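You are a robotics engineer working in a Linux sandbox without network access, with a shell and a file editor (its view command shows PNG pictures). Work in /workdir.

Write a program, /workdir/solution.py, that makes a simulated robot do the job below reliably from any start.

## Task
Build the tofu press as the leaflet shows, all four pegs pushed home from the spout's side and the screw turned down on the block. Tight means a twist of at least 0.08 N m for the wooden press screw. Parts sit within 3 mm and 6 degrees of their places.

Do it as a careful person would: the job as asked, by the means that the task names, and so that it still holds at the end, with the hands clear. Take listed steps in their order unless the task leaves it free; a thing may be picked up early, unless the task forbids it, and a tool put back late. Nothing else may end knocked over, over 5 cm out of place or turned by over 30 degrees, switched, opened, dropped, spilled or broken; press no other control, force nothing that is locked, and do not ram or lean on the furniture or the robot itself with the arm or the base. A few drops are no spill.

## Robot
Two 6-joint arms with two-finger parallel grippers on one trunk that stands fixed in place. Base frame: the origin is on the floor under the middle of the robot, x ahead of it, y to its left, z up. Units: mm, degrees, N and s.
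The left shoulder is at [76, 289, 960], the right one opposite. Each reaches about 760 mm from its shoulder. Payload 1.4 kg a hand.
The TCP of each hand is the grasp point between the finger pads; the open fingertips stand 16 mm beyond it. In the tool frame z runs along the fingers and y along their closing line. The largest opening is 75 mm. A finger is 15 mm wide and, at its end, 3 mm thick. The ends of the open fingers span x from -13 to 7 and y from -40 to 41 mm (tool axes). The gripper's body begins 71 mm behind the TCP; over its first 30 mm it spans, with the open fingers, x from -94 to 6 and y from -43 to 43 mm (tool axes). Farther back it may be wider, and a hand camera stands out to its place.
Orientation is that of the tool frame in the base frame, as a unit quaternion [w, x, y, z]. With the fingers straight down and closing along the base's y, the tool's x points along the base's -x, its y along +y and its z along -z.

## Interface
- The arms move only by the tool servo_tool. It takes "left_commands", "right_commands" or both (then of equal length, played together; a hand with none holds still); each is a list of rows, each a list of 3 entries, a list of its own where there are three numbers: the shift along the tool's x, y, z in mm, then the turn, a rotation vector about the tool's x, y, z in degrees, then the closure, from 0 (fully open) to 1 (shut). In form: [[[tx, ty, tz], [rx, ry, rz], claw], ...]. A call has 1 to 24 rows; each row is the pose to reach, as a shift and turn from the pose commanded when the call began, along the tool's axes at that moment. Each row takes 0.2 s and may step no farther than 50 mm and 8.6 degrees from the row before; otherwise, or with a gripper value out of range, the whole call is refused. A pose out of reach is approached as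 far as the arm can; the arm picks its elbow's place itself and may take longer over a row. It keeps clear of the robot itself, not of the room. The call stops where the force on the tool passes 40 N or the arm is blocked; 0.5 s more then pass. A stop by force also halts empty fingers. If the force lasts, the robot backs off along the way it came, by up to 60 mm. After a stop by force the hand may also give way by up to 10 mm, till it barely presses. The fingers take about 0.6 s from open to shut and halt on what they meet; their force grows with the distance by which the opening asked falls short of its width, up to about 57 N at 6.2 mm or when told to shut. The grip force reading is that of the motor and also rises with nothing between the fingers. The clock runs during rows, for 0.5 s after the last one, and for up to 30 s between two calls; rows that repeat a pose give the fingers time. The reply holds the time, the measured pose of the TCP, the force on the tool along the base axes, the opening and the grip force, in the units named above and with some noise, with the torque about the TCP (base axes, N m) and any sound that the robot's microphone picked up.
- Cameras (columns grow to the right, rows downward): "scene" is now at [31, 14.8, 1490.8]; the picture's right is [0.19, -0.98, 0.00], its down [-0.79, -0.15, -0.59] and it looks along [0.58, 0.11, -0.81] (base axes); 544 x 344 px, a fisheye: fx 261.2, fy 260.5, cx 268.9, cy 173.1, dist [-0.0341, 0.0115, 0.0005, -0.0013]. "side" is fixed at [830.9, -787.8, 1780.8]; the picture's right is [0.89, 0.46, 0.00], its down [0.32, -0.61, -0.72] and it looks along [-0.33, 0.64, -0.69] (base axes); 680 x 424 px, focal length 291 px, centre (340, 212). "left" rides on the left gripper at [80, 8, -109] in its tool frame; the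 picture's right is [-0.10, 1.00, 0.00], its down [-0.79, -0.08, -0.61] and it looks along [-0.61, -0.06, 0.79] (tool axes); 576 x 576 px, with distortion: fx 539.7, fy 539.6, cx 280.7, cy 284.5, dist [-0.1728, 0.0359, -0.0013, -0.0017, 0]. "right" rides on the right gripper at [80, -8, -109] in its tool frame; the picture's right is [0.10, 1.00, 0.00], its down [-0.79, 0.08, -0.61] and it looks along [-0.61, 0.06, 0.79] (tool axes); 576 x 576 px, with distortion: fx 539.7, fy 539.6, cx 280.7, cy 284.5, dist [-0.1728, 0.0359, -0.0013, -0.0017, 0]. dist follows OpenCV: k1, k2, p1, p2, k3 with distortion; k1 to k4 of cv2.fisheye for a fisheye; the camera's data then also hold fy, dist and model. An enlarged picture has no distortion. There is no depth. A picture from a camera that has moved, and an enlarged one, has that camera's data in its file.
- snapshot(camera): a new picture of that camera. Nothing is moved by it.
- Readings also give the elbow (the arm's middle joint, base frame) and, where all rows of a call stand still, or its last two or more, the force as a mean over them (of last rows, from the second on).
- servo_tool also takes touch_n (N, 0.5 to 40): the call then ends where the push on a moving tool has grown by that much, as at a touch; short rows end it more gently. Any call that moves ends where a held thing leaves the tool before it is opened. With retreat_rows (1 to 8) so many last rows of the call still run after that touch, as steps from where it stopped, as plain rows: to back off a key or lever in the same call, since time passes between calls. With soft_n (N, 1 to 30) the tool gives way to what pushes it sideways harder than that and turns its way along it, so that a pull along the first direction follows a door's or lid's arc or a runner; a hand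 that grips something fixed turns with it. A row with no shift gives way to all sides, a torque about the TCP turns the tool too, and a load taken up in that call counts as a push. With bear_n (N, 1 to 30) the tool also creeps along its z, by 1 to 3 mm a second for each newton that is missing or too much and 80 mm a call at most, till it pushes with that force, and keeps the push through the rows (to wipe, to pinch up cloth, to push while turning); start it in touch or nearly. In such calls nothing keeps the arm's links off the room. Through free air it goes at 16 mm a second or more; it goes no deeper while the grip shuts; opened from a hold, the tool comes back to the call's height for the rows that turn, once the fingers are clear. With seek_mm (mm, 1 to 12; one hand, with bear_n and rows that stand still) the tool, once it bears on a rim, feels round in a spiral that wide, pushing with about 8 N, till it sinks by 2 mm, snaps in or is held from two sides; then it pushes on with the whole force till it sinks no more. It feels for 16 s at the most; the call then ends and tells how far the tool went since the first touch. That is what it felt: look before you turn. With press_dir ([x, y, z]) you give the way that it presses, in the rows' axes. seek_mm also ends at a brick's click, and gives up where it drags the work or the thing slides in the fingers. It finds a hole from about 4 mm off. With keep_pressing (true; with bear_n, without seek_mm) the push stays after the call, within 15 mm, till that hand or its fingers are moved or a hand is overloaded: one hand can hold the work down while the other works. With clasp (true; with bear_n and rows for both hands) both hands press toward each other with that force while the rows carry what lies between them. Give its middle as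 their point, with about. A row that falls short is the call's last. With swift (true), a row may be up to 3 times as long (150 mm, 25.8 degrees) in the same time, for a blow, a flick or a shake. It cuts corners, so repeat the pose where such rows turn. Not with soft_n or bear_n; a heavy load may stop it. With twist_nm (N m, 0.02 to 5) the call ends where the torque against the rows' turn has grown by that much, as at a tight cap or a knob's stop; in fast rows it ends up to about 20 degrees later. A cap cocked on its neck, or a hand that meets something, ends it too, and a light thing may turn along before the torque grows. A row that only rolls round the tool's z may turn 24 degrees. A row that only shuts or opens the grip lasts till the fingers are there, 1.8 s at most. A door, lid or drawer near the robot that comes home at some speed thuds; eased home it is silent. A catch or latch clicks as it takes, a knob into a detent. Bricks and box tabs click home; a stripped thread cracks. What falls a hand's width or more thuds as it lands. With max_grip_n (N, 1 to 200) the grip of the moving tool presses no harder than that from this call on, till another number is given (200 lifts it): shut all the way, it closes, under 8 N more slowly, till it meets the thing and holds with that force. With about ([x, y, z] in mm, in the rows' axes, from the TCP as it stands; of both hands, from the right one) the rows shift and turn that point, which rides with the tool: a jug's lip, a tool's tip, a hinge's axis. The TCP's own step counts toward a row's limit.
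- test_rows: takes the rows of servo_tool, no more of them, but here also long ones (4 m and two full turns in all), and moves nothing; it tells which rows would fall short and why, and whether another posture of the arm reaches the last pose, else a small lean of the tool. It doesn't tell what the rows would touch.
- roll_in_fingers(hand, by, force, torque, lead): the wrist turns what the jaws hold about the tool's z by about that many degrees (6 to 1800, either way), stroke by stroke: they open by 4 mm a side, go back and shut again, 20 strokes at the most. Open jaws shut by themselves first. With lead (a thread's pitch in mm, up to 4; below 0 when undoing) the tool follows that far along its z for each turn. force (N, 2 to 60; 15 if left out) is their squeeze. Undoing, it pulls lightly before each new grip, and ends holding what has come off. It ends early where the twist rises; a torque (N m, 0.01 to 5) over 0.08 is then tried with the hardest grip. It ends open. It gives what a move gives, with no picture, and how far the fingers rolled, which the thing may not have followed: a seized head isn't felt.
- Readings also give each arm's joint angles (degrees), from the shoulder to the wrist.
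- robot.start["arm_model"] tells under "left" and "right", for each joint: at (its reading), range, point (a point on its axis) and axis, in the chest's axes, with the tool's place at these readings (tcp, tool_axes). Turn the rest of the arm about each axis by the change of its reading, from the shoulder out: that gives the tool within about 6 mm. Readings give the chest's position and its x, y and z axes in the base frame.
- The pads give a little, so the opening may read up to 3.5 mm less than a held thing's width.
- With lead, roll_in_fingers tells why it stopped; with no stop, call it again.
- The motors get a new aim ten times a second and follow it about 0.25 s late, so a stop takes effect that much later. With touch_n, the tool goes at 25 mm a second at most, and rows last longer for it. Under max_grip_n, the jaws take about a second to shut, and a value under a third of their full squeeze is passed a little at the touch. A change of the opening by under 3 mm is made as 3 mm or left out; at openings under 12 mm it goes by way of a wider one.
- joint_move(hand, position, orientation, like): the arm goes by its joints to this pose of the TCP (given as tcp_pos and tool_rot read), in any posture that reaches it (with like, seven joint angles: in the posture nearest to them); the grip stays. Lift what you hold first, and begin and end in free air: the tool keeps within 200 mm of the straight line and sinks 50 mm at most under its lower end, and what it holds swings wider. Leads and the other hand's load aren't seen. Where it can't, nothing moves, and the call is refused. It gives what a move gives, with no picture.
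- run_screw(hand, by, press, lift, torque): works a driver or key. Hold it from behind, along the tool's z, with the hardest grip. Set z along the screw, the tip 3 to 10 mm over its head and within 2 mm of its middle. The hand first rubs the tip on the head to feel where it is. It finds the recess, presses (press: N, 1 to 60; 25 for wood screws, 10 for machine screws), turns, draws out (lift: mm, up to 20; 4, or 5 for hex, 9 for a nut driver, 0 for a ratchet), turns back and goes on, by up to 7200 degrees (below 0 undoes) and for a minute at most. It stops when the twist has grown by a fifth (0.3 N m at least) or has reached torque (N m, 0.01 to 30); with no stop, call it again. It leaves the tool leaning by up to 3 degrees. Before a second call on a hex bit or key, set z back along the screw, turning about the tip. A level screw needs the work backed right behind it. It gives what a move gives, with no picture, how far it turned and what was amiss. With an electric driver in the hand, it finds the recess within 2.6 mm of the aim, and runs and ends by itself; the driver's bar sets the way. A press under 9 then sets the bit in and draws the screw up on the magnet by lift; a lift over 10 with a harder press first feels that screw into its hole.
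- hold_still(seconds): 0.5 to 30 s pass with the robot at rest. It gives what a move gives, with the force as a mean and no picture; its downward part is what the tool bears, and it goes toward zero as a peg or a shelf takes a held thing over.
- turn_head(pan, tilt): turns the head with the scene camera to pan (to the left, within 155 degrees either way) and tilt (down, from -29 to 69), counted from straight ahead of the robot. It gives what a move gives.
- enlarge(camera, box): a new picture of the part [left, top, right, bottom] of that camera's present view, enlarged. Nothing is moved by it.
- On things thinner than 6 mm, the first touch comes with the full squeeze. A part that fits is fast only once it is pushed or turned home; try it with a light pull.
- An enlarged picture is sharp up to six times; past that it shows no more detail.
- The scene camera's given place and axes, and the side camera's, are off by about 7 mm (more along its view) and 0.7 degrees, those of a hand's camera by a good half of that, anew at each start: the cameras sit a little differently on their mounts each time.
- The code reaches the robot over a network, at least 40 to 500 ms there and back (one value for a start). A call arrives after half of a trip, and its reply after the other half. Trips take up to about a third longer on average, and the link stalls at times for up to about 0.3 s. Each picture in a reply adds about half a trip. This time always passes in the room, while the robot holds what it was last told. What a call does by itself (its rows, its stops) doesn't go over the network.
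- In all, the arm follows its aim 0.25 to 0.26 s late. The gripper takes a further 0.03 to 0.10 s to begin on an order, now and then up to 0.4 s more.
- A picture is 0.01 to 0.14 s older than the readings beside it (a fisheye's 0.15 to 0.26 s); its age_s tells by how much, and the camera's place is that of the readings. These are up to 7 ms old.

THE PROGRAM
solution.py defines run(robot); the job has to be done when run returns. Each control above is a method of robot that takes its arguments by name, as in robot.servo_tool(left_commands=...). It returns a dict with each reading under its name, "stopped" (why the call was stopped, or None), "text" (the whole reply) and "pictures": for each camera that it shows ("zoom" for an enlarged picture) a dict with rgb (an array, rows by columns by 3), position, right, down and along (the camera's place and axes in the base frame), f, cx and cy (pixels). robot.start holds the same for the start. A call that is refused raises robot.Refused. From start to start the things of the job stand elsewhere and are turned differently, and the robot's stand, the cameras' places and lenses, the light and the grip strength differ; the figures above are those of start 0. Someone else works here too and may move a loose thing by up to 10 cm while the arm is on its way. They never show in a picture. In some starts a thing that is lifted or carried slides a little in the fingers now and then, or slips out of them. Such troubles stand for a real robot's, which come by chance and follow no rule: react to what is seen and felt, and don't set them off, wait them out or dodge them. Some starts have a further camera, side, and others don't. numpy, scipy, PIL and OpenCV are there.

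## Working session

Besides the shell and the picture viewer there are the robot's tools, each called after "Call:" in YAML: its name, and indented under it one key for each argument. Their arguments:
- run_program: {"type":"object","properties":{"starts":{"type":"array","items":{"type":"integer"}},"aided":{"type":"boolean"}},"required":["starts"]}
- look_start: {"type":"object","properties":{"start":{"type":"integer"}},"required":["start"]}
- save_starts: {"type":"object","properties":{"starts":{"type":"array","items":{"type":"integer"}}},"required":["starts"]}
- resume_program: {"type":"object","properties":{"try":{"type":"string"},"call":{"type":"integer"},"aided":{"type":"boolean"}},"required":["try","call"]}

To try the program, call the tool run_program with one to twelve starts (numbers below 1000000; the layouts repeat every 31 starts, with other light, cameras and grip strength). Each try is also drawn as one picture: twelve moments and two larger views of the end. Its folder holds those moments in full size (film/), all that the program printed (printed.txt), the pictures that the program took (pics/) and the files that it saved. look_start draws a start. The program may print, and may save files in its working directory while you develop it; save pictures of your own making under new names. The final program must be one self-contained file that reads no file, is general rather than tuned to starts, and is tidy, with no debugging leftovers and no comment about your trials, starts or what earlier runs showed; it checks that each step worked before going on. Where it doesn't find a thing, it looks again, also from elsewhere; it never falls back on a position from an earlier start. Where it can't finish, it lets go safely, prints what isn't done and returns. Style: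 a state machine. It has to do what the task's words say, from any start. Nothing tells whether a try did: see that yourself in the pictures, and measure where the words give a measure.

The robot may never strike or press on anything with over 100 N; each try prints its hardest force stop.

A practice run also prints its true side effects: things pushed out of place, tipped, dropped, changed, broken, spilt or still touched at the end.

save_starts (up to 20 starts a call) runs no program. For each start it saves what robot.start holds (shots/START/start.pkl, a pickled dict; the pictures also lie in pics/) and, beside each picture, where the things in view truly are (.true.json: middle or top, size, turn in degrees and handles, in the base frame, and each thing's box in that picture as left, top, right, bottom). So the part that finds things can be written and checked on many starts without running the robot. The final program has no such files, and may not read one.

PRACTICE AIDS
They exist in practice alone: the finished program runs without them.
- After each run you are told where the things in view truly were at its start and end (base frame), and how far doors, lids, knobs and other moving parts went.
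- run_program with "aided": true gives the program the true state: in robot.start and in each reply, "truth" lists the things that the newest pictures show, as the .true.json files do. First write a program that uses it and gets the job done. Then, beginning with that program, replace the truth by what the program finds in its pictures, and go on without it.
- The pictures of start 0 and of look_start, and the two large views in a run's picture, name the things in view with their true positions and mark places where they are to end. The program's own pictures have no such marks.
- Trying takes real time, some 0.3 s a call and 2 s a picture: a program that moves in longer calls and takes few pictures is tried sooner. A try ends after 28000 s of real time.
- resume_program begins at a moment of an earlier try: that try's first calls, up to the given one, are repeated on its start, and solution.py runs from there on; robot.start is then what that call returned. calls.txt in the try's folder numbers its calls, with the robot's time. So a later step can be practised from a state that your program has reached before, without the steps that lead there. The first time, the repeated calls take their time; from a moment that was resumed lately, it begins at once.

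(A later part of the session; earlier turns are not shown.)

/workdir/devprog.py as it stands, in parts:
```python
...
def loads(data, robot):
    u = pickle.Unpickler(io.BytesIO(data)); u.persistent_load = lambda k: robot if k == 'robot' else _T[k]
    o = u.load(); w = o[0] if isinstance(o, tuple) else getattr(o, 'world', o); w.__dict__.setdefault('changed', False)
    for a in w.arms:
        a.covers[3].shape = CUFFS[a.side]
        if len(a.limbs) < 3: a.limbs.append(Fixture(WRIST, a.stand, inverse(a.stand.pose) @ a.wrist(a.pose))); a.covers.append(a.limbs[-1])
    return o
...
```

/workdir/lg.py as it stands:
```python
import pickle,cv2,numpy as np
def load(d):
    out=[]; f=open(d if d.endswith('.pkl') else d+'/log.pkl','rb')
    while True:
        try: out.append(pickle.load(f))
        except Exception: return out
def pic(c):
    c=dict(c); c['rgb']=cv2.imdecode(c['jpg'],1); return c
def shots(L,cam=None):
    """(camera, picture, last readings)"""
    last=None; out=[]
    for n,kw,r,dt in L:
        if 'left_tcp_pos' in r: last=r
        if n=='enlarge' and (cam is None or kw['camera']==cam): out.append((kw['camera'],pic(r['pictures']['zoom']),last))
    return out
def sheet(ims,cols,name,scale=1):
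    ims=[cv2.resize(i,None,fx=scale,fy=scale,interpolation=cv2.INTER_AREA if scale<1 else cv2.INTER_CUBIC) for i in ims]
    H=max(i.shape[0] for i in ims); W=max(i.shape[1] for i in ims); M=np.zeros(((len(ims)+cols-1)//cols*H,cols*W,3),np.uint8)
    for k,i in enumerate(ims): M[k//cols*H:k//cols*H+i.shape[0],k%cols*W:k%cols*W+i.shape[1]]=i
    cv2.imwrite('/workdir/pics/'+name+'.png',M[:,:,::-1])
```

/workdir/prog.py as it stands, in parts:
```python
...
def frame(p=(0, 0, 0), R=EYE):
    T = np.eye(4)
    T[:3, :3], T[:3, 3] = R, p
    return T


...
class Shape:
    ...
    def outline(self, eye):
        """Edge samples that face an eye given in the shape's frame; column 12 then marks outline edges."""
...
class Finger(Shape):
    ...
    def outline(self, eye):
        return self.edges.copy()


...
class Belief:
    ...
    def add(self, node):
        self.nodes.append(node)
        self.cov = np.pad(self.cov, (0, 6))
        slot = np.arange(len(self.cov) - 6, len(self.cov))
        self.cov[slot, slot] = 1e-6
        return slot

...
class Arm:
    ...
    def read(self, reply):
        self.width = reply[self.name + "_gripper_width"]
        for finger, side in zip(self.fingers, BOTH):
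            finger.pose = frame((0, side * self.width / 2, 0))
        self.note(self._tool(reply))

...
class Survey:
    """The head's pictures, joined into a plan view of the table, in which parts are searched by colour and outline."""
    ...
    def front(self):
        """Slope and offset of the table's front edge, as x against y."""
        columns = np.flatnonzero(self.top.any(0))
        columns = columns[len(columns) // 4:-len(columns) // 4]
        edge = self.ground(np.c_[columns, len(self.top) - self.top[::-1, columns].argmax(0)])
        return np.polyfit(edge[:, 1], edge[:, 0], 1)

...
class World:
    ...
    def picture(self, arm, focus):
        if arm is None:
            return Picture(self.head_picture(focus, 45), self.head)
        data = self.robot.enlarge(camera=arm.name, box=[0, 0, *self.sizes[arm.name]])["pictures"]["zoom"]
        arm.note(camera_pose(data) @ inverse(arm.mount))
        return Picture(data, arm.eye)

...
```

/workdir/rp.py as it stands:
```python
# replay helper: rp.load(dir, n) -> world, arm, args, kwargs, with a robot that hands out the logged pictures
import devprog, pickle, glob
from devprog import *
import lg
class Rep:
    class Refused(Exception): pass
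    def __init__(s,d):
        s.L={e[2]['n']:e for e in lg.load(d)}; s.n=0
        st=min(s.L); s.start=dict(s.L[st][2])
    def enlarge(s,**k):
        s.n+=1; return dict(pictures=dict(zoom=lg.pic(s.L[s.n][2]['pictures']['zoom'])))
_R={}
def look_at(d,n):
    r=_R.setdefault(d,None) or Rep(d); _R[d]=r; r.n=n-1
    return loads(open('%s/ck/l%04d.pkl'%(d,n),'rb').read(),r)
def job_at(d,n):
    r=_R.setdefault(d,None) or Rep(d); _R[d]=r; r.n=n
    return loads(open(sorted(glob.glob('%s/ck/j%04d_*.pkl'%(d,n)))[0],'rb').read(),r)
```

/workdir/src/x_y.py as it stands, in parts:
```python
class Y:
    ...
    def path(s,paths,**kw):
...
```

```bash
cd /workdir; cat src/50_survey.py
```

```text
# ---------------------------------------------------------------- finding things on the table

class Survey:
    """The head's pictures, joined into a plan view of the table, in which parts are searched by colour and outline."""
    NEAR, FAR, HALF = 170, 790, 760
    HUES = {"pale": (53, 90), "honey": (52, 68), "brown": (30, 51), "red": (2, 32)}

    def __init__(self, world, tiles):
        self.world, self.earlier = world, {part: [part.world()] for part in world.known()}
        at, down = np.array(tiles[0]["position"], float), np.c_[-EY, -EX, -EZ]
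        f = at[2] - world.table.pose[2, 3]
        view = dict(f=f, cx=self.HALF - at[1], cy=self.FAR - at[0])
        size = (2 * self.HALF, self.FAR - self.NEAR)
        total, weights = 0, 0
        for tile in tiles:
            warp = self._lens(view) @ down.T @ camera_pose(tile)[:3, :3] @ np.linalg.inv(self._lens(tile))
            rows, columns = (np.minimum(np.arange(n), np.arange(n)[::-1]) / n for n in tile["rgb"].shape[:2])
            weight = (np.minimum.outer(rows, columns) * tile["f"] / 500).astype(np.float32) ** 4
            weight = cv2.warpPerspective(weight, warp, size)[..., None]
            total, weights = total + weight * cv2.warpPerspective(tile["rgb"], warp, size), weights + weight
        eye = world.plan_eye
        eye.pose = inverse(camera_pose(tiles[0])) @ frame(at, down)
        self.picture = Picture(dict(view, rgb=total / (weights + 1e-12)), eye)
        self._colours()

    @staticmethod
    def _lens(data):
        return np.array([[data["f"], 0, data["cx"] - 0.5], [0, data["f"], data["cy"] - 0.5], [0, 0, 1]])

    def _colours(self):
        """Maps of how well each spot has each of the kit's tints, judged against the bare table."""
        small = cv2.resize(self.picture.rgb, None, fx=1 / 3, fy=1 / 3, interpolation=cv2.INTER_AREA) + 4
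        hue = np.log(small[..., :2] / small[..., 1:])
        middle = (slice(40, -50), slice(60, -60))
        grey = (np.abs(hue[middle]).max(2) < 0.15) & (small[middle][..., 1] > np.median(small[middle][..., 1]))
        hue -= np.median(hue[middle][grey], 0)
        light = small[..., 1] / np.median(small[middle][grey][:, 1])
        self.bare = cv2.erode(np.uint8((np.linalg.norm(hue, axis=2) < 0.045) & (light > 0.6) & (light < 1.15)), np.ones((3, 3)))
        _, labels, stats, _ = cv2.connectedComponentsWithStats(self.bare)
        patches = np.isin(labels, 1 + np.flatnonzero(stats[1:, 4] > 0.15 * stats[1:, 4].max()))
        self.top = cv2.fillConvexPoly(np.zeros_like(self.bare), cv2.convexHull(cv2.findNonZero(np.uint8(patches))), 1)
        angle, strength = np.degrees(np.arctan2(hue[..., 1], hue[..., 0])), np.linalg.norm(hue, axis=2)
        wood = np.clip((strength - 0.1) / 0.08, 0, 1) * (0.35 + 0.65 * self.top)
        self.tints = {name: wood * np.clip(1 + np.minimum(angle - lo, hi - angle) / 5, 0, 1)
                      for name, (lo, hi) in self.HUES.items()}
        self.tints["red"] = np.maximum(self.tints["red"], (light < 0.4) * (angle < 45) * (hue[..., 0] > 0.08) * self.top)
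        self.tints["green"] = np.clip((hue[..., 1] - hue[..., 0] - 0.04) / 0.05, 0, 1) * (hue[..., 0] < 0.02)

    def ground(self, cells, height=0.0):
        """Points at a height over the table that cells (column, row) of the shrunk maps show."""
        picture, eye = self.picture, self.picture.eye.world()
        rays = np.c_[(3 * cells + 1 - picture.centre) / picture.f, np.ones(len(cells))] @ eye[:3, :3].T
        return eye[:3, 3] + rays * (self.world.table.pose[2, 3] + height - eye[2, 3]) / rays[:, 2:]

    def front(self):
        """Slope and offset of the table's front edge, as x against y."""
        columns = np.flatnonzero(self.top.any(0))
        columns = columns[len(columns) // 4:-len(columns) // 4]
        edge = self.ground(np.c_[columns, len(self.top) - self.top[::-1, columns].argmax(0)])
        return np.polyfit(edge[:, 1], edge[:, 0], 1)

    def outline(self):
        """The corners of the table's top, as far as it is in view."""
        return self.ground(cv2.convexHull(cv2.findNonZero(self.top))[:, 0])[:, :2].astype(np.float32)

    def _area(self, body):
        mask = np.zeros(self.top.shape, np.uint8)
        for lo, hi in body.shape.hull:
            corners = carry(body.world(), np.array(list(itertools.product(*zip(lo - 1.5, hi + 1.5)))))
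            cells = np.round((self.picture.project(corners)[0] - 1) / 3).astype(np.int32)
            cv2.fillConvexPoly(mask, cv2.convexHull(cells), 1)
        return mask

    def _unexplained(self, part):
        """The map of a part's tint, faded where known things account for it."""
        tint = self.tints[part.shape.tint]
        for body in self.world.known() + [self.world.leaflet]:
            if body.shape.tint != "green" and part not in body.chain():
                tint = tint * (1 - self._area(body) * {"paper": 1, "honey": 0.8}.get(body.shape.tint, 0.6))
        return tint.astype(np.float32)

    def _spots(self, part, tint):
        """Where a part's middle may be: on a grid, near its tint and over the table."""
        _, width, size = np.sort(part.shape.hi - part.shape.lo) / 3
        near, around = (cv2.blur(tint * self.top, (int(span),) * 2) for span in (min(width, 60), size))
        cells = np.argwhere((near > 0.22) & (around * size > 0.2 * width))[:, ::-1]
        cells = cells[(cells % (1 if width < 10 else 2) == 0).all(1)]
        return cells[cells[:, 0] > self.top.shape[1] / 2] if part.name == "right tray" else (
            cells[cells[:, 0] < self.top.shape[1] / 2] if part.name == "left tray" else cells)

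    def _matches(self, part, tint, R, spots):
        """How well the part, resting in this attitude, fits the picture at each of some spots near each other."""
        T = part.kind.resting(R, spots.mean(0))
        rows = part.shape.outline(carry(inverse(T), self.picture.eye.world()[:3, 3]))
        rows = rows[::len(rows) // 150 + 1]
        outward = rows[:, 6:9] + rows[:, 9:12]
        seen = ~part.shape.hides(carry(inverse(T), self.picture.eye.world()[:3, 3]), rows[:, :3] + 0.25 * outward)
        rows, outward = rows[seen], outward[seen]
        pixel, depth = self.picture.project(carry(T, rows[:, :3]))
        along, out = (self.picture.project(carry(T, rows[:, :3] + 0.1 * v))[0] - pixel for v in (rows[:, 3:6], outward))
        normal = unit(np.c_[-along[:, 1], along[:, 0]])
        normal *= np.sign((normal * out).sum(1, keepdims=True))
        layer = np.round(np.arctan2(normal[:, 1], normal[:, 0]) * 8 / np.pi).astype(int) % 8
        slides = self.picture.project(spots)[0] - self.picture.project(spots.mean(0))[0]
        cells = np.float32((pixel + slides[:, None] * (depth.max() / depth)[:, None] + 0.5) / 3)
        maps, score = self.picture.oriented(), 0
        for image, step, weight, plane in ((maps, 0, 1.2, layer), (tint, -1, 0.7, 0), (tint, 1.6, -0.35 * rows[:, 12], 0)):
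            x, y = np.moveaxis((cells + np.float32(step * normal)).astype(np.int32), -1, 0)
            flat = (plane * tint.shape[0] + np.clip(y, 0, tint.shape[0] - 1)) * tint.shape[1] + np.clip(x, 0, tint.shape[1] - 1)
            score = score + (image.ravel()[flat] * weight).mean(1)
        return score

    def _guesses(self, part, tint, attitudes, count, propped):
        cells, found = self._spots(part, tint), []
        patch = (cells // (70, 110)) @ (1, 100)
        for group in (cells[patch == key] for key in np.unique(patch)):
            for R in attitudes:
                spots = self.ground(group, np.ptp(part.shape.corners @ R[2]) / 2 + 5 + 6 * propped)
                spots[:, 2] = self.world.level(spots, part) + 6 * propped
                scores = self._matches(part, tint, R, spots)
                found += [(scores[k], R, spots[k]) for k in np.argsort(-scores)[:6]]
        found.sort(key=lambda entry: -entry[0])
        guesses = []
        for _, R, spot in found[:300]:
            T, sight = part.kind.resting(R, spot), self.picture.eye.world()[:3, 3] - spot
            T = shifted(T, self.world.perch(part, T) * sight / sight[2])
            if all(part.kind.apart(T, other) > 14 for other in guesses) and self.world.overlap(part, T) < 5 + 20 * propped:
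                guesses.append(T)
                if len(guesses) == count:
                    break
        return guesses

    def worth(self, part, others):
        """How well the picture bears out a part where it is believed to be, from 0 to 1."""
        marks = Marks(self.picture, [part], others)
        if len(marks.point) < 8:
            return 0.0
        offsets, likely = self.picture.edges_near(marks, 4)
        edges = (likely * np.exp(-0.5 * (offsets / 1.3) ** 2)).max(1)
        inside = (marks.pixel - 3 * marks.normal - 1) / 3
        tint = sample(self.tints[part.shape.tint].astype(np.float32), inside[:, :1], inside[:, 1:])[:, 0]
        return float((edges * (0.15 + 0.85 * tint)).sum() / (len(edges) + 4))

    def _settle(self, part, guess, others, rough, propped=False):
        """Fit a part to the picture from a guess; one that is propped up may be anywhere along the line of sight."""
        if propped:
            part.put(guess, np.zeros(6), self.world.table)
            part.shake([3, 3, 3, 7, 7, 7])
            part.loosen(14 * np.append(unit(self.picture.eye.world()[:3, 3] - part.middle), 0 * EZ)[:, None])
        else:
            self.world.lay(part, guess, 4, 5)
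        fit = Fit(self.world.belief, self.picture, [part], others)
        if rough:
            fit.search([part], 2.0)
        fit.refine([5, 3.5] * rough + [2.2, 1.5, 1.5])
        fit.keep()

    def polish(self, tray):
        """A tray's rim has several edges side by side: try it a little to each side and keep the best fit."""
        belief, others, tried = self.world.belief, [body for body in self.world.known() if body is not tray], []
        before = belief.save()
        for x, y in itertools.product((0, -3.5, 3.5, -7, 7), repeat=2):
            self._settle(tray, shifted(tray.world(), (x, y, 0)), others, False)
            tried.append((self.worth(tray, others), belief.save()))
            belief.restore(before)
        belief.restore(max(tried, key=lambda entry: entry[0])[1])

    def _tried(self, part, attitudes, count, propped=False):
        """Some likely poses, each with its worth and with how much of the part's tint it covers.

        Bare table counts against a tray; being near the place where it was last seen counts for any part.
        """
        belief, others, tried = self.world.belief, self.world.known(), []
        before, tint, earlier = belief.save(), self._unexplained(part), self.earlier.get(part, [])
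        guesses = self._guesses(part, tint, attitudes, count, propped) + earlier
        tint -= 2.5 * self.bare * (part in self.world.trays)
        for guess in guesses:
            self._settle(part, guess, others, True, propped)
            worth = self.worth(part, others) - 0.07 * propped + 0.06 * any(part.kind.apart(part.world(), T) < 18 for T in earlier)
            worth *= self.world.overlap(part, part.world()) < 4 + 8 * propped
            tried.append((worth, max((self._area(part) * tint).sum(), 1), part.world(), propped))
            belief.restore(before)
        return tried

    def find(self, part, fallen):
        """Look for a part as it usually lies, in any steady attitude, and propped up if it may have fallen."""
        kind = part.kind
        usual = [R for R in kind.attitudes if R[2] @ kind.attitudes[0][2] > 0.9]
        tried = self._tried(part, usual, 4)
        if max([0] + [entry[0] for entry in tried]) < 0.66 and len(usual) < len(kind.attitudes):
            tried += self._tried(part, kind.attitudes, 10)
        if fallen and max([0] + [entry[0] for entry in tried]) < 0.72:
            tried += self._tried(part, kind.leanings, 14, True)
        worth, _, pose, propped = max(tried, key=lambda entry: entry[0] * entry[1] ** 0.4, default=(0, 0, None, False))
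        if worth > (0.15 if part in self.world.trays else 0.36):
            self._settle(part, pose, self.world.known(), False, propped)
            part.known = True
```

```bash
cd /workdir; cat src/x_dev.py; ls runs/024_start30/ck | grep '^s'
```

```text
# ================================================================ development only
import pickle, time, os, io, traceback
np.set_printoptions(precision=1, suppress=True, linewidth=200)
_JQ = [cv2.IMWRITE_JPEG_QUALITY, 97, cv2.IMWRITE_JPEG_SAMPLING_FACTOR, cv2.IMWRITE_JPEG_SAMPLING_FACTOR_444]
def _table():
    t = {k: v for k, v in globals().items() if isinstance(v, (type, Shape, Step)) and k[0] != '_'}
    for n in ('KINDS', 'STEPS', 'FINGERS'):
        for i, v in enumerate(globals()[n]): t[(n, i)] = v
    return t
_T = _table(); _I = {id(v): k for k, v in _T.items()}; _T['CUFF'] = CUFFS[1]
def dumps(obj, robot):
    f = io.BytesIO(); p = pickle.Pickler(f, 4)
    p.persistent_id = lambda o: 'robot' if o is robot else _I.get(id(o))
    p.dump(obj); return f.getvalue()
def loads(data, robot):
    u = pickle.Unpickler(io.BytesIO(data)); u.persistent_load = lambda k: robot if k == 'robot' else _T[k]
    o = u.load(); w = o[0] if isinstance(o, tuple) else getattr(o, 'world', o); w.__dict__.setdefault('changed', False)
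    for a in w.arms:
        a.covers[3].shape = CUFFS[a.side]
        if len(a.limbs) < 3: a.limbs.append(Fixture(WRIST, a.stand, inverse(a.stand.pose) @ a.wrist(a.pose))); a.covers.append(a.limbs[-1])
    return o
class Logged:
    def __init__(s, robot, n=0):
        s._r = robot; s.Refused = robot.Refused; s.start = robot.start; s.n = n; s.clock = 0; s.truth = None; s.lifts = 0; s.fresh = False
        s._f = open('log.pkl', 'wb'); s.txt = open('dev.txt', 'w'); s._put('start', {}, robot.start)
        os.makedirs('ov', exist_ok=True); os.makedirs('ck', exist_ok=True)
    def _put(s, name, kw, r):
        d = {k: v for k, v in r.items() if k != 'pictures'}; s.last = r; s.clock = r.get('clock', s.clock); d['n'] = s.n
        d['pictures'] = {k: dict({a: b for a, b in c.items() if a != 'rgb'}, jpg=cv2.imencode('.jpg', c['rgb'], _JQ)[1]) for k, c in r.get('pictures', {}).items()}
        pickle.dump((name, kw, d, 0), s._f); s._f.flush()
    def say(s, *a): print('%4d %6.1f' % (s.n, s.clock), *a, file=s.txt, flush=True)
    def __getattr__(s, name):
        def call(**kw):
            try: r = getattr(s._r, name)(**kw)
            except s.Refused as e: s.say('REFUSED', name, e); raise
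            s.n += 1; s._put(name, kw, r)
            if r.get('stopped'): s.say('STOPPED', r['stopped'])
            t = r.get('text', '')
            for line in t.split('\n'):
                if any(k in line.lower() for k in ('thud', 'click', 'crack', 'sound', 'heard')): s.say('SOUND', line[:200])
            return r
        return call
def overlay(picture, bodies, covers=(), text=''):
    im = np.clip(picture.rgb, 0, 255); im = (255 * (np.clip(im / np.percentile(im, 99), 0, 1)) ** 0.8).astype(np.uint8)
    m = Marks(picture, list(bodies), covers)
    if len(m.point):
        o, w = picture.edges_near(m, 4); q = (w * np.exp(-0.5 * (o / 1.3) ** 2)).max(1)
        for p, k in zip(m.pixel, q):
            cv2.circle(im, (int(p[0] * 16), int(p[1] * 16)), 14, (0, 255, 0) if k > .35 else (255, 0, 255), -1, cv2.LINE_AA, 4)
    cv2.putText(im, text, (3, 16), 0, .6, (0, 0, 0), 3); cv2.putText(im, text, (3, 16), 0, .6, (255, 255, 0), 1)
    return im
def _wrap(cls, name):
    def deco(f):
        old = getattr(cls, name); setattr(cls, name, lambda s, *a, **k: f(old, s, *a, **k))
    return deco
def _rel(f):
    T = f.relative(); return 'rel %s %s tips %s' % (T[:3, 3], turn_of(T), carry(T, f.step.tip + np.append(f.step.corner * f.signs, 0)) - f.step.tip - np.append(f.step.corner * f.signs, 0))
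def instrument():
    @_wrap(World, 'picture')
    def _(old, w, *a, **k):
        w.robot.pic = old(w, *a, **k); return w.robot.pic
    @_wrap(World, '_fitted')
    def _(old, w, *a, **k):
        fit = old(w, *a, **k); w.robot.fits.append(fit); return fit
    @_wrap(World, 'look')
    def _(old, w, arm=None, *a, **k):
        r = w.robot; r.fits = []; open('ck/l%04d.pkl' % (r.n + 1), 'wb').write(dumps((w, arm, a, k), r)); t = time.process_time()
        before = {p: p.pose for p in w.known()}; hand = arm and arm.pose
        v = old(w, arm, *a, **k); t = time.process_time() - t; sc = {}
        for f in r.fits:
            for b in f.count:
                if f.count[b] >= 10: sc[b] = f.scores()[b]
        moved = ' '.join('%s%s%s' % (p.name[:5], *gap(before[p], p.pose)) for p in before if np.abs(carry(before[p], p.shape.corners) - carry(p.pose, p.shape.corners)).max() > 1.5)
        r.say('  look', arm.name if arm else 'head', '%.1fs' % t, ' '.join('%s%s%d' % (getattr(b, 'name', 'F').replace(' board', '').replace(' tray', '')[:5], ':' if v.get(b, 1) > getattr(b, 'least', 0) else '!', 100 * x) for b, x in sc.items()), 'hand %s%s' % gap(hand, arm.pose) if arm else '', '|', moved)
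        covers = [c for o in w.arms for c in o.covers if o is not arm]
        im = overlay(r.pic, w.known() + (arm.fingers if arm else []), covers, '%d %s' % (r.n, r.job.state))
        cv2.imwrite('ov/%04d.jpg' % r.n, im[:, :, ::-1]); return v
    @_wrap(World, 'study')
    def _(old, w, tiles):
        r = w.robot; open('ck/s%04d.pkl' % r.n, 'wb').write(dumps(w, r)); before = {p: p.middle for p in w.known()}; t = time.process_time()
        old(w, tiles); t = time.process_time() - t
        r.say('  survey %.0fs missing' % t, [p.name for p in w.parts if not p.known], 'moved', [(p.name, p.middle - before[p]) for p in before if length(p.middle - before[p]) > 3])
        cv2.imwrite('ov/%04d_s.jpg' % r.n, overlay(Survey(w, tiles).picture, w.known(), [c for a in w.arms for c in a.covers])[:, :, ::-1])
    @_wrap(Arm, 'follow')
    def _(old, a, path, push=None, free=True, **k):
        if not len(path): return
        try: old(a, path, push, free, **k)
        finally: a.world.robot.say('    move', a.name[0], len(path), 'err %s %s' % gap(a.forward(path[-1]), a.pose), 'push %s' % push[0] if push else '', 'bias', a.bias, 'F', vec(*a.world.robot.last.get(a.name + '_force', ())), 'Tz %s' % a.world.robot.last.get(a.name + '_ft_torque', [0] * 3)[2] if a.world.robot.job.state in ('tighten', 'wind') else '', 'w', a.width)
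    @_wrap(Arm, 'jaws')
    def _(old, a, *x, **k):
        p = a.pose; old(a, *x, **k); a.world.robot.say('  jaws', x, '->', a.width, 'hand %s%s' % gap(p, a.pose))
    for name in ('align', 'enter', 'press', 'observe', 'withdraw', 'cross'):
        @_wrap(Fitting, name)
        def _(old, f, *a, name=name, **k):
            out = old(f, *a, **k); f.world.robot.say('  ' + name.upper(), _rel(f)); return out
    @_wrap(Job, 'advance')
    def _(old, job):
        r = job.world.robot; open('ck/j%04d_%s.pkl' % (r.n, job.state), 'wb').write(dumps(job, r)); r.say(job.state.upper()); was, n = job.state, job.troubles
        old(job); m = job.move
        if was in ('inspect', 'wind', 'tighten'):
            w = job.world; sc = w.holder(STEPS[-1])
            r.say('STATE', 'pegs', vec(*[w.left(p) for p in w.parts if p.name == 'peg' and p.step]), 'room %.1f' % w.headroom() if sc else '', 'tight', job.tight)
        if job.troubles > n: r.say('TROUBLE')
        if was == 'choose' and job.state == 'fetch':
            T = m.part.world() @ m.start @ m.grip
            r.say('PLAN', m.part.name, m.arm.name, 'cost %.1f w%d' % (m.cost, m.width), T[:3, 3], T[:3, 2], 'step', STEPS.index(job.step) if job.step in STEPS else None, m.signs, m.short)
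        if was == 'tighten' and m:
            S = inverse(job.world.base.world()) @ m.part.world(); r.say('STROKE', m.arm.name, 'w%d sweep %d' % (m.width, m.end), S[:3, 3], turn_of(S))
        if was == 'fit' and job.troubles == n:
            r.say('SEATED', m.part.name, *gap(job.world.base.world() @ job.step.place @ m.end, m.part.world()))
    for name in [n for n, f in vars(Job).items() if callable(f) and n not in ('advance', 'run', '__init__', 'proud', 'chosen', 'report', 'allowance')]:
        @_wrap(Job, name)
        def _(old, job):
            try: return old(job)
            except (ValueError, IndexError, cv2.error): job.world.robot.say('TROUBLE: BUG', traceback.format_exc()); raise
    @_wrap(Arm, 'follow')
    def _(old, a, path, *x, **k):
        r = a.world.robot
        if a.held and r.job.state in ('fit', 'lay_down') and getattr(r, 'fresh', False) and len(path):
            r.fresh = False; r.lifts = getattr(r, 'lifts', 0) + 1
            if DROP(r):
                old(a, path[:2 + r.lifts % 3]); r.say('TROUBLE: TEST DROP', a.held.name, a.held.middle); a.jaws(min(a.width + 25, 75)); a.send([a.aim] * 3); a.jaws(0)
                raise Trouble('test drop')
        return old(a, path, *x, **k)
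    @_wrap(Hands, 'lift')
    def _(old, h, *a):
        old(h, *a); h.world.robot.fresh = True
    old_init = Trouble.__init__
    def init(s, *a): old_init(s, *a); _LOG[0].say('TROUBLE:', *a)
    Trouble.__init__ = init
_LOG = []
STOP = lambda job: False
AFTER = lambda job: None
RESUME = None
DROP = lambda r: False
def run(robot):
    instrument()
    if RESUME:
        import glob
        key = robot.start.get('clock')
        path = RESUME if isinstance(RESUME, str) else min(RESUME.items(), key=lambda kv: abs(kv[0] - key))[1]
        r = Logged(robot, int(os.path.basename(path)[1:5])); job = loads(open(path, 'rb').read(), r)
    else:
        r = Logged(robot); job = Job(r)
    _LOG.append(r); r.job = job
    try:
        while job.state and not STOP(job): job.advance()
        job.report(); AFTER(job)
    except Exception:
        r.say(traceback.format_exc()); print(traceback.format_exc()[-400:])
    print('steps', sum(p.step is not None for p in job.world.parts), 'troubles', job.troubles, 'calls', r.n, 'clock', r.clock, 'cpu %.0f' % time.process_time())
s0008.pkl
s0293.pkl
s0299.pkl
s0305.pkl
s0311.pkl
s0317.pkl
s0323.pkl
s0329.pkl
s0335.pkl
s0341.pkl
```

```bash
cd /workdir; cat > k4.py <<'E'
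from rp import *
import rp,glob,sys
def tiles_at(d,n):
    r=Rep(d); return [lg.pic(r.L[k][2]['pictures']['zoom']) for k in range(n-3,n+1)],r
ims=[]
for n in (8,293):
    d='runs/024_start30'; tiles,r=tiles_at(d,n); w=loads(open(d+'/ck/s%04d.pkl'%n,'rb').read(),r)
    s=Survey(w,tiles); im=cv2.resize(np.clip(s.picture.rgb,0,255).astype(np.uint8),s.top.shape[::-1],interpolation=cv2.INTER_AREA)
    ims+= [im,np.dstack([s.bare*255,s.top*120,s.top*0]).astype(np.uint8)]
    print(s.front(),cv2.contourArea(s.outline()))
im=np.vstack([np.hstack(ims[:2]),np.hstack(ims[2:])]); cv2.imwrite('pics/m.png',im[:,:,::-1])
E
python k4.py; grep -n survey runs/024_start30/dev.txt | cut -c1-200
```

```text
[ -0.4 -44.7] 1120.5
[  4.2 368. ] 0.0
4:   8    6.8   survey 26s missing [] moved []
367: 293  511.1   survey 19s missing ['screw', 'peg'] moved []
395: 299  511.1   survey 18s missing ['screw', 'peg', 'peg'] moved []
423: 305  511.1   survey 5s missing ['screw', 'peg', 'peg'] moved []
451: 311  511.1   survey 5s missing ['screw', 'peg', 'peg'] moved []
479: 317  511.1   survey 5s missing ['screw', 'peg', 'peg'] moved []
507: 323  511.1   survey 5s missing ['screw', 'peg', 'peg'] moved []
535: 329  511.1   survey 5s missing ['screw', 'peg', 'peg', 'peg'] moved []
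563: 335  511.1   survey 17s missing ['screw', 'peg', 'peg', 'peg'] moved []
572: 341  511.1   survey 5s missing ['upright', 'screw', 'peg', 'peg', 'peg'] moved []/workdir/devprog.py:1148: RankWarning: Polyfit may be poorly conditioned
  return np.polyfit(edge[:, 1], edge[:, 0], 1)
```

View /workdir/pics/m.png

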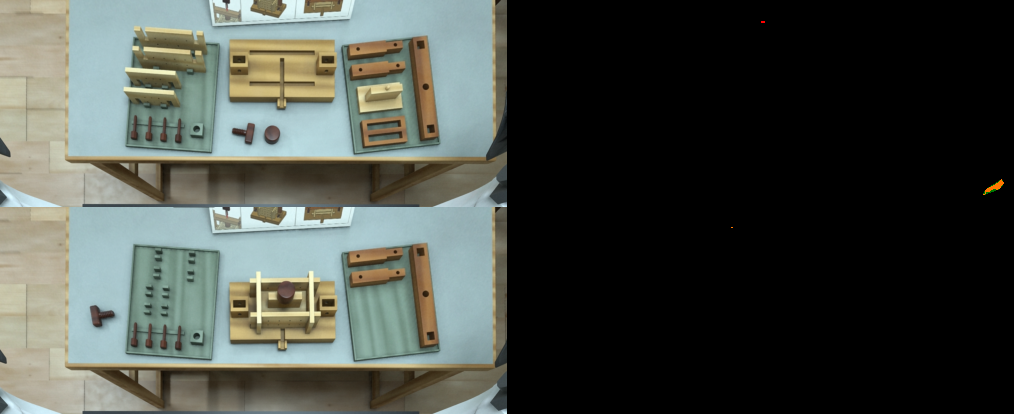

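```bash
cd /workdir; ls shots | wc -l; ls shots | tr '\n' ' '; ls shots/1 shots/1/pics; ls runs | wc -l; cat > k5.py <<'E'
from rp import *
import rp,glob,sys,os
out={}
for d in sorted(glob.glob('runs/0*')):
    ss=sorted(glob.glob(d+'/ck/s*.pkl'))
    if not ss or not os.path.exists(d+'/log.pkl'): continue
    try: r=Rep(d)
    except Exception as e: continue
    for p in ss[:1]+ss[1:][-1:]:
        n=int(p[-8:-4])
        try: tiles=[lg.pic(r.L[k][2]['pictures']['zoom']) for k in range(n-3,n+1)]
        except Exception as e: continue
        class W: pass
        w=W(); w.known=lambda:[]; w.table=W(); w.table.pose=frame((0,0,740)); w.plan_eye=W(); w.plan_eye.world=lambda:np.eye(4)
        old=Survey._colours; Survey._colours=lambda s:None
        s=Survey(w,tiles); Survey._colours=old
        out[d[5:],n]=(cv2.resize(s.picture.rgb,None,fx=1/3,fy=1/3,interpolation=cv2.INTER_AREA)+4).astype(np.float16)
pickle.dump(out,open('smalls.pkl','wb')); print(len(out), len({k[0][9:] for k in out}))
E
python k5.py
```

```text
20
0 1 10 11 12 13 14 15 16 17 18 19 2 3 4 5 6 7 8 9 shots/1:
pics
start.pkl

shots/1/pics:
000_left.json
000_left.png
000_left.true.json
000_right.json
000_right.png
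000_right.true.json
000_scene.json
000_scene.png
000_scene.true.json
000_side.json
000_side.png
000_side.true.json
125
124 59
```

```bash
cd /workdir; cat > k6.py <<'E'
import pickle,numpy as np,cv2
S=pickle.load(open('smalls.pkl','rb'))
def old(small):
    hue=np.log(small[...,:2]/small[...,1:]); middle=(slice(40,-50),slice(60,-60))
    grey=(np.abs(hue[middle]).max(2)<0.15)&(small[middle][...,1]>np.median(small[middle][...,1]))
    return np.median(hue[middle][grey],0),grey.mean()
def new(small):
    hue=np.log(small[...,:2]/small[...,1:]); middle=(slice(40,-50),slice(60,-60))
    h=hue[middle][small[middle][...,1]>np.median(small[middle][...,1])]
    counts,a,b=np.histogram2d(*h.T,70,[(-0.35,0.35)]*2)
    counts=cv2.GaussianBlur(counts,(0,0),1.5)
    i,j=np.unravel_index(counts.argmax(),counts.shape); m=np.array([a[i],b[j]])+.005
    c2=counts.copy(); ii,jj=np.mgrid[:70,:70]; c2[np.hypot(ii-i,jj-j)<7]=0; k,l=np.unravel_index(c2.argmax(),c2.shape)
    return m,c2.max()/counts.max(),np.array([a[k],b[l]])-m,(np.linalg.norm(h-m,axis=1)<.045).mean()
seen=set()
for (d,n),small in S.items():
    small=small.astype(np.float32); o,share=old(small); m,second,where,sh=new(small)
    key=(d[9:],n>20)
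    if key in seen: continue
    seen.add(key)
    print(d,n,np.round(o,2),'%.2f'%share,np.round(m,2),'%.2f second %.2f'%(sh,second),where.round(2),'DIFF' if np.abs(o-m).max()>.02 else '')
E
python k6.py
```

```text
011_start1 8 [-0.06  0.03] 0.37 [-0.06  0.04] 0.73 second 0.02 [0.18 0.31] 
011_start11 8 [-0.04  0.03] 0.38 [-0.03  0.03] 0.72 second 0.03 [-0.04  0.1 ] 
011_start13 8 [-0.07 -0.02] 0.39 [-0.07 -0.02] 0.72 second 0.05 [-0.04  0.09] 
014_start8 8 [-0.08  0.04] 0.39 [-0.07  0.04] 0.75 second 0.03 [0.2  0.31] 
015_start1 393 [-0.07  0.04] 0.40 [-0.06  0.04] 0.72 second 0.23 [-0.06  0.12] 
015_start13 667 [-0.08 -0.02] 0.44 [-0.07 -0.02] 0.63 second 0.40 [-0.04  0.09] 
015_start3 8 [-0.06  0.06] 0.36 [-0.06  0.06] 0.72 second 0.08 [-0.05  0.1 ] 
015_start8 519 [-0.08  0.04] 0.44 [-0.07  0.04] 0.65 second 0.37 [-0.05  0.09] 
016_start32 8 [-0.1 -0. ] 0.37 [-0.1 -0. ] 0.73 second 0.04 [0.22 0.34] 
016_start33 8 [-0.04  0.03] 0.36 [-0.03  0.04] 0.69 second 0.04 [-0.05  0.1 ] 
016_start33 294 [-0.04  0.04] 0.35 [-0.04  0.04] 0.63 second 0.10 [-0.04  0.1 ] 
016_start35 8 [-0.08  0.01] 0.39 [-0.07  0.02] 0.73 second 0.05 [-0.05  0.09] 
016_start36 8 [-0.1   0.04] 0.34 [-0.09  0.04] 0.66 second 0.05 [0.18 0.31] 
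016_start36 686 [-0.1   0.04] 0.44 [-0.09  0.04] 0.62 second 0.38 [-0.05  0.09] 
016_start37 8 [-0.08  0.04] 0.32 [-0.07  0.04] 0.64 second 0.08 [0.18 0.17] 
016_start37 599 [-0.08  0.04] 0.36 [-0.07  0.04] 0.63 second 0.20 [-0.07  0.1 ] 
016_start38 8 [-0.09  0.03] 0.39 [-0.08  0.03] 0.77 second 0.02 [0.18 0.32] 
016_start38 833 [-0.09  0.03] 0.45 [-0.08  0.03] 0.77 second 0.18 [-0.06  0.1 ] 
016_start39 8 [0.03 0.09] 0.38 [0.03 0.1 ] 0.76 second 0.02 [0.12 0.22] 
016_start39 208 [0.03 0.09] 0.38 [0.03 0.1 ] 0.75 second 0.04 [-0.03  0.09] 
016_start40 8 [-0.09  0.03] 0.38 [-0.08  0.04] 0.74 second 0.03 [0.21 0.31] 
016_start40 949 [-0.09  0.04] 0.44 [-0.08  0.04] 0.67 second 0.28 [-0.05  0.09] 
016_start41 8 [-0.09  0.04] 0.38 [-0.09  0.05] 0.73 second 0.04 [-0.04  0.09] 
016_start41 478 [-0.09  0.05] 0.44 [-0.09  0.05] 0.70 second 0.27 [-0.05  0.09] 
016_start43 8 [-0.12 -0.01] 0.36 [-0.11 -0.  ] 0.71 second 0.05 [0.2  0.34] 
016_start43 516 [-0.12 -0.  ] 0.35 [-0.11 -0.  ] 0.69 second 0.27 [-0.06  0.1 ] 
016_start45 8 [-0.04  0.04] 0.39 [-0.03  0.04] 0.76 second 0.02 [0.16 0.31] 
016_start45 514 [-0.04  0.04] 0.45 [-0.04  0.05] 0.76 second 0.21 [-0.03  0.08] 
017_start34 8 [-0.09  0.  ] 0.39 [-0.09 -0.  ] 0.70 second 0.07 [-0.04  0.08] 
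017_start34 157 [-0.09  0.  ] 0.37 [-0.09 -0.  ] 0.67 second 0.07 [0.22 0.34] 
017_start42 8 [-0.06  0.04] 0.37 [-0.06  0.04] 0.68 second 0.08 [-0.04  0.09] 
017_start42 648 [-0.07  0.04] 0.46 [-0.06  0.04] 0.63 second 0.49 [-0.05  0.09] 
017_start44 8 [-0.08 -0.01] 0.39 [-0.07 -0.01] 0.75 second 0.03 [0.15 0.24] 
017_start44 781 [-0.08 -0.01] 0.43 [-0.07 -0.01] 0.72 second 0.17 [-0.06  0.1 ] 
017_start46 8 [-0.02  0.03] 0.39 [-0.02  0.04] 0.77 second 0.03 [0.24 0.31] 
017_start47 8 [-0.05  0.03] 0.39 [-0.06  0.03] 0.77 second 0.02 [0.16 0.24] 
017_start47 509 [-0.05  0.03] 0.45 [-0.06  0.03] 0.75 second 0.20 [-0.04  0.1 ] 
017_start48 8 [-0.12 -0.03] 0.40 [-0.11 -0.02] 0.78 second 0.03 [0.24 0.37] 
017_start48 645 [-0.12 -0.03] 0.41 [-0.11 -0.02] 0.75 second 0.19 [-0.05  0.09] 
017_start49 8 [-0.05  0.05] 0.33 [-0.06  0.05] 0.64 second 0.08 [0.17 0.18] 
017_start49 257 [-0.06  0.05] 0.34 [-0.06  0.06] 0.67 second 0.15 [-0.04  0.1 ] 
017_start50 8 [-0.05  0.05] 0.39 [-0.06  0.06] 0.76 second 0.02 [0.18 0.29] 
017_start50 231 [-0.05  0.05] 0.38 [-0.06  0.06] 0.73 second 0.14 [-0.04  0.09] 
020_start62 8 [-0.04  0.02] 0.38 [-0.04  0.03] 0.72 second 0.03 [0.23 0.32] 
020_start62 490 [-0.04  0.03] 0.41 [-0.04  0.03] 0.63 second 0.30 [-0.05  0.1 ] 
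020_start63 8 [-0.06  0.04] 0.35 [-0.06  0.05] 0.69 second 0.03 [0.18 0.3 ] 
020_start63 229 [-0.06  0.05] 0.34 [-0.06  0.05] 0.66 second 0.16 [-0.05  0.12] 
020_start66 8 [-0.06  0.02] 0.40 [-0.06  0.03] 0.73 second 0.06 [-0.04  0.1 ] 
020_start66 222 [-0.06  0.03] 0.38 [-0.06  0.03] 0.68 second 0.10 [-0.04  0.1 ] 
020_start68 8 [-0.08  0.01] 0.36 [-0.07  0.02] 0.64 second 0.07 [0.15 0.17] 
020_start68 492 [-0.08  0.01] 0.40 [-0.07  0.02] 0.67 second 0.11 [-0.06  0.1 ] 
020_start71 8 [-0.06  0.01] 0.37 [-0.06  0.01] 0.72 second 0.03 [0.2  0.34] 
020_start71 279 [-0.06  0.01] 0.37 [-0.06  0.01] 0.64 second 0.10 [-0.03  0.09] 
020_start72 8 [-0.05  0.06] 0.38 [-0.04  0.07] 0.75 second 0.03 [-0.05  0.1 ] 
020_start72 277 [-0.05  0.06] 0.37 [-0.04  0.07] 0.75 second 0.18 [-0.05  0.1 ] 
020_start73 8 [-0.04  0.07] 0.36 [-0.03  0.07] 0.71 second 0.04 [0.16 0.28] 
020_start74 8 [-0.05  0.04] 0.38 [-0.04  0.04] 0.74 second 0.03 [-0.04  0.1 ] 
020_start74 511 [-0.05  0.04] 0.41 [-0.04  0.04] 0.71 second 0.31 [-0.05  0.12] 
020_start76 8 [-0.05  0.02] 0.39 [-0.06  0.03] 0.74 second 0.04 [-0.04  0.1 ] 
020_start76 482 [-0.05  0.03] 0.47 [-0.04  0.03] 0.73 second 0.31 [-0.06  0.1 ] 
020_start78 8 [-0.08  0.02] 0.40 [-0.08  0.03] 0.77 second 0.02 [0.16 0.24] 
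020_start78 296 [-0.08  0.02] 0.45 [-0.08  0.03] 0.78 second 0.14 [-0.06  0.1 ] 
020_start79 8 [-0.05  0.02] 0.38 [-0.06  0.02] 0.73 second 0.05 [0.15 0.24] 
020_start79 342 [-0.05  0.02] 0.42 [-0.06  0.02] 0.69 second 0.21 [-0.04  0.1 ] 
020_start80 8 [-0.11 -0.05] 0.38 [-0.11 -0.04] 0.69 second 0.06 [0.16 0.14] 
020_start80 542 [-0.11 -0.05] 0.38 [-0.11 -0.04] 0.69 second 0.18 [-0.06  0.1 ] 
023_start110 8 [-0.09  0.01] 0.37 [-0.08  0.01] 0.74 second 0.03 [0.24 0.34] 
023_start20 8 [-0.1   0.02] 0.37 [-0.1   0.03] 0.72 second 0.03 [-0.05  0.1 ] 
023_start21 8 [-0.06  0.03] 0.39 [-0.06  0.03] 0.77 second 0.02 [0.16 0.24] 
023_start21 619 [-0.06  0.03] 0.43 [-0.06  0.04] 0.74 second 0.24 [-0.05  0.1 ] 
023_start22 8 [-0.08  0.04] 0.40 [-0.07  0.04] 0.73 second 0.08 [0.05 0.03] 
023_start22 277 [-0.08  0.04] 0.42 [-0.07  0.04] 0.76 second 0.07 [0.05 0.03] 
023_start23 8 [-0.09  0.01] 0.37 [-0.08  0.02] 0.69 second 0.05 [-0.06  0.11] 
023_start24 8 [-0.1   0.03] 0.39 [-0.1   0.03] 0.72 second 0.07 [-0.04  0.1 ] 
023_start24 281 [-0.1   0.03] 0.42 [-0.1   0.03] 0.74 second 0.12 [-0.04  0.1 ] 
023_start25 8 [-0.02  0.06] 0.39 [-0.01  0.06] 0.74 second 0.03 [0.14 0.24] 
023_start25 431 [-0.02  0.06] 0.39 [-0.01  0.06] 0.74 second 0.15 [-0.05  0.1 ] 
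023_start26 8 [-0.05  0.05] 0.38 [-0.06  0.06] 0.74 second 0.02 [0.17 0.24] 
023_start27 8 [-0.08  0.01] 0.38 [-0.08  0.01] 0.75 second 0.03 [0.22 0.32] 
023_start27 67 [-0.08  0.01] 0.37 [-0.08  0.01] 0.72 second 0.03 [0.22 0.32] 
023_start28 8 [-0.06  0.06] 0.37 [-0.06  0.06] 0.72 second 0.05 [-0.04  0.09] 
023_start28 41 [-0.06  0.06] 0.37 [-0.06  0.06] 0.73 second 0.05 [-0.04  0.09] 
023_start29 8 [-0.08 -0.03] 0.40 [-0.08 -0.03] 0.76 second 0.03 [0.22 0.32] 
023_start29 235 [-0.08 -0.03] 0.37 [-0.07 -0.03] 0.60 second 0.18 [-0.05  0.1 ] 
023_start30 8 [-0.09  0.03] 0.04 [-0.15 -0.02] 0.72 second 0.02 [0.2  0.32] DIFF
023_start30 261 [-0.12  0.02] 0.05 [-0.15 -0.02] 0.65 second 0.10 [-0.05  0.09] DIFF
024_start124 8 [-0.07 -0.02] 0.39 [-0.07 -0.02] 0.74 second 0.03 [-0.05  0.1 ] 
024_start125 8 [-0.06  0.03] 0.38 [-0.06  0.04] 0.75 second 0.05 [0.18 0.31] 
024_start125 254 [-0.06  0.04] 0.43 [-0.06  0.04] 0.77 second 0.13 [-0.05  0.1 ] 
024_start126 8 [-0.07  0.04] 0.37 [-0.06  0.05] 0.74 second 0.03 [0.16 0.16] 
024_start126 289 [-0.07  0.04] 0.39 [-0.06  0.05] 0.75 second 0.13 [-0.06  0.1 ] 
024_start127 8 [-0.02  0.04] 0.37 [-0.02  0.04] 0.68 second 0.07 [-0.04  0.09] 
024_start127 367 [-0.02  0.04] 0.40 [-0.02  0.04] 0.72 second 0.12 [-0.04  0.1 ] 
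024_start128 8 [-0.03  0.06] 0.37 [-0.03  0.06] 0.72 second 0.08 [-0.03  0.09] 
024_start129 8 [-0.07  0.02] 0.36 [-0.07  0.02] 0.69 second 0.06 [0.12 0.22] 
024_start129 200 [-0.07  0.02] 0.40 [-0.07  0.03] 0.72 second 0.11 [-0.04  0.09] 
024_start130 8 [-0.05  0.08] 0.36 [-0.04  0.08] 0.68 second 0.06 [-0.04  0.11] 
024_start130 443 [-0.05  0.08] 0.37 [-0.04  0.08] 0.69 second 0.23 [-0.04  0.11] 
024_start131 8 [-0.02  0.09] 0.38 [-0.01  0.09] 0.75 second 0.05 [0.14 0.26] 
024_start132 8 [-0.05  0.04] 0.38 [-0.06  0.05] 0.75 second 0.02 [0.18 0.3 ] 
024_start132 276 [-0.05  0.04] 0.39 [-0.06  0.05] 0.74 second 0.08 [-0.05  0.1 ] 
024_start133 8 [-0.08  0.01] 0.40 [-0.08  0.01] 0.79 second 0.02 [0.21 0.34] 
024_start133 265 [-0.08  0.01] 0.39 [-0.07  0.01] 0.77 second 0.04 [0.15 0.25] 
024_start134 8 [-0.05  0.01] 0.38 [-0.04  0.01] 0.76 second 0.04 [0.18 0.34] 
024_start134 273 [-0.05  0.01] 0.44 [-0.04  0.02] 0.77 second 0.13 [-0.04  0.09] 
```

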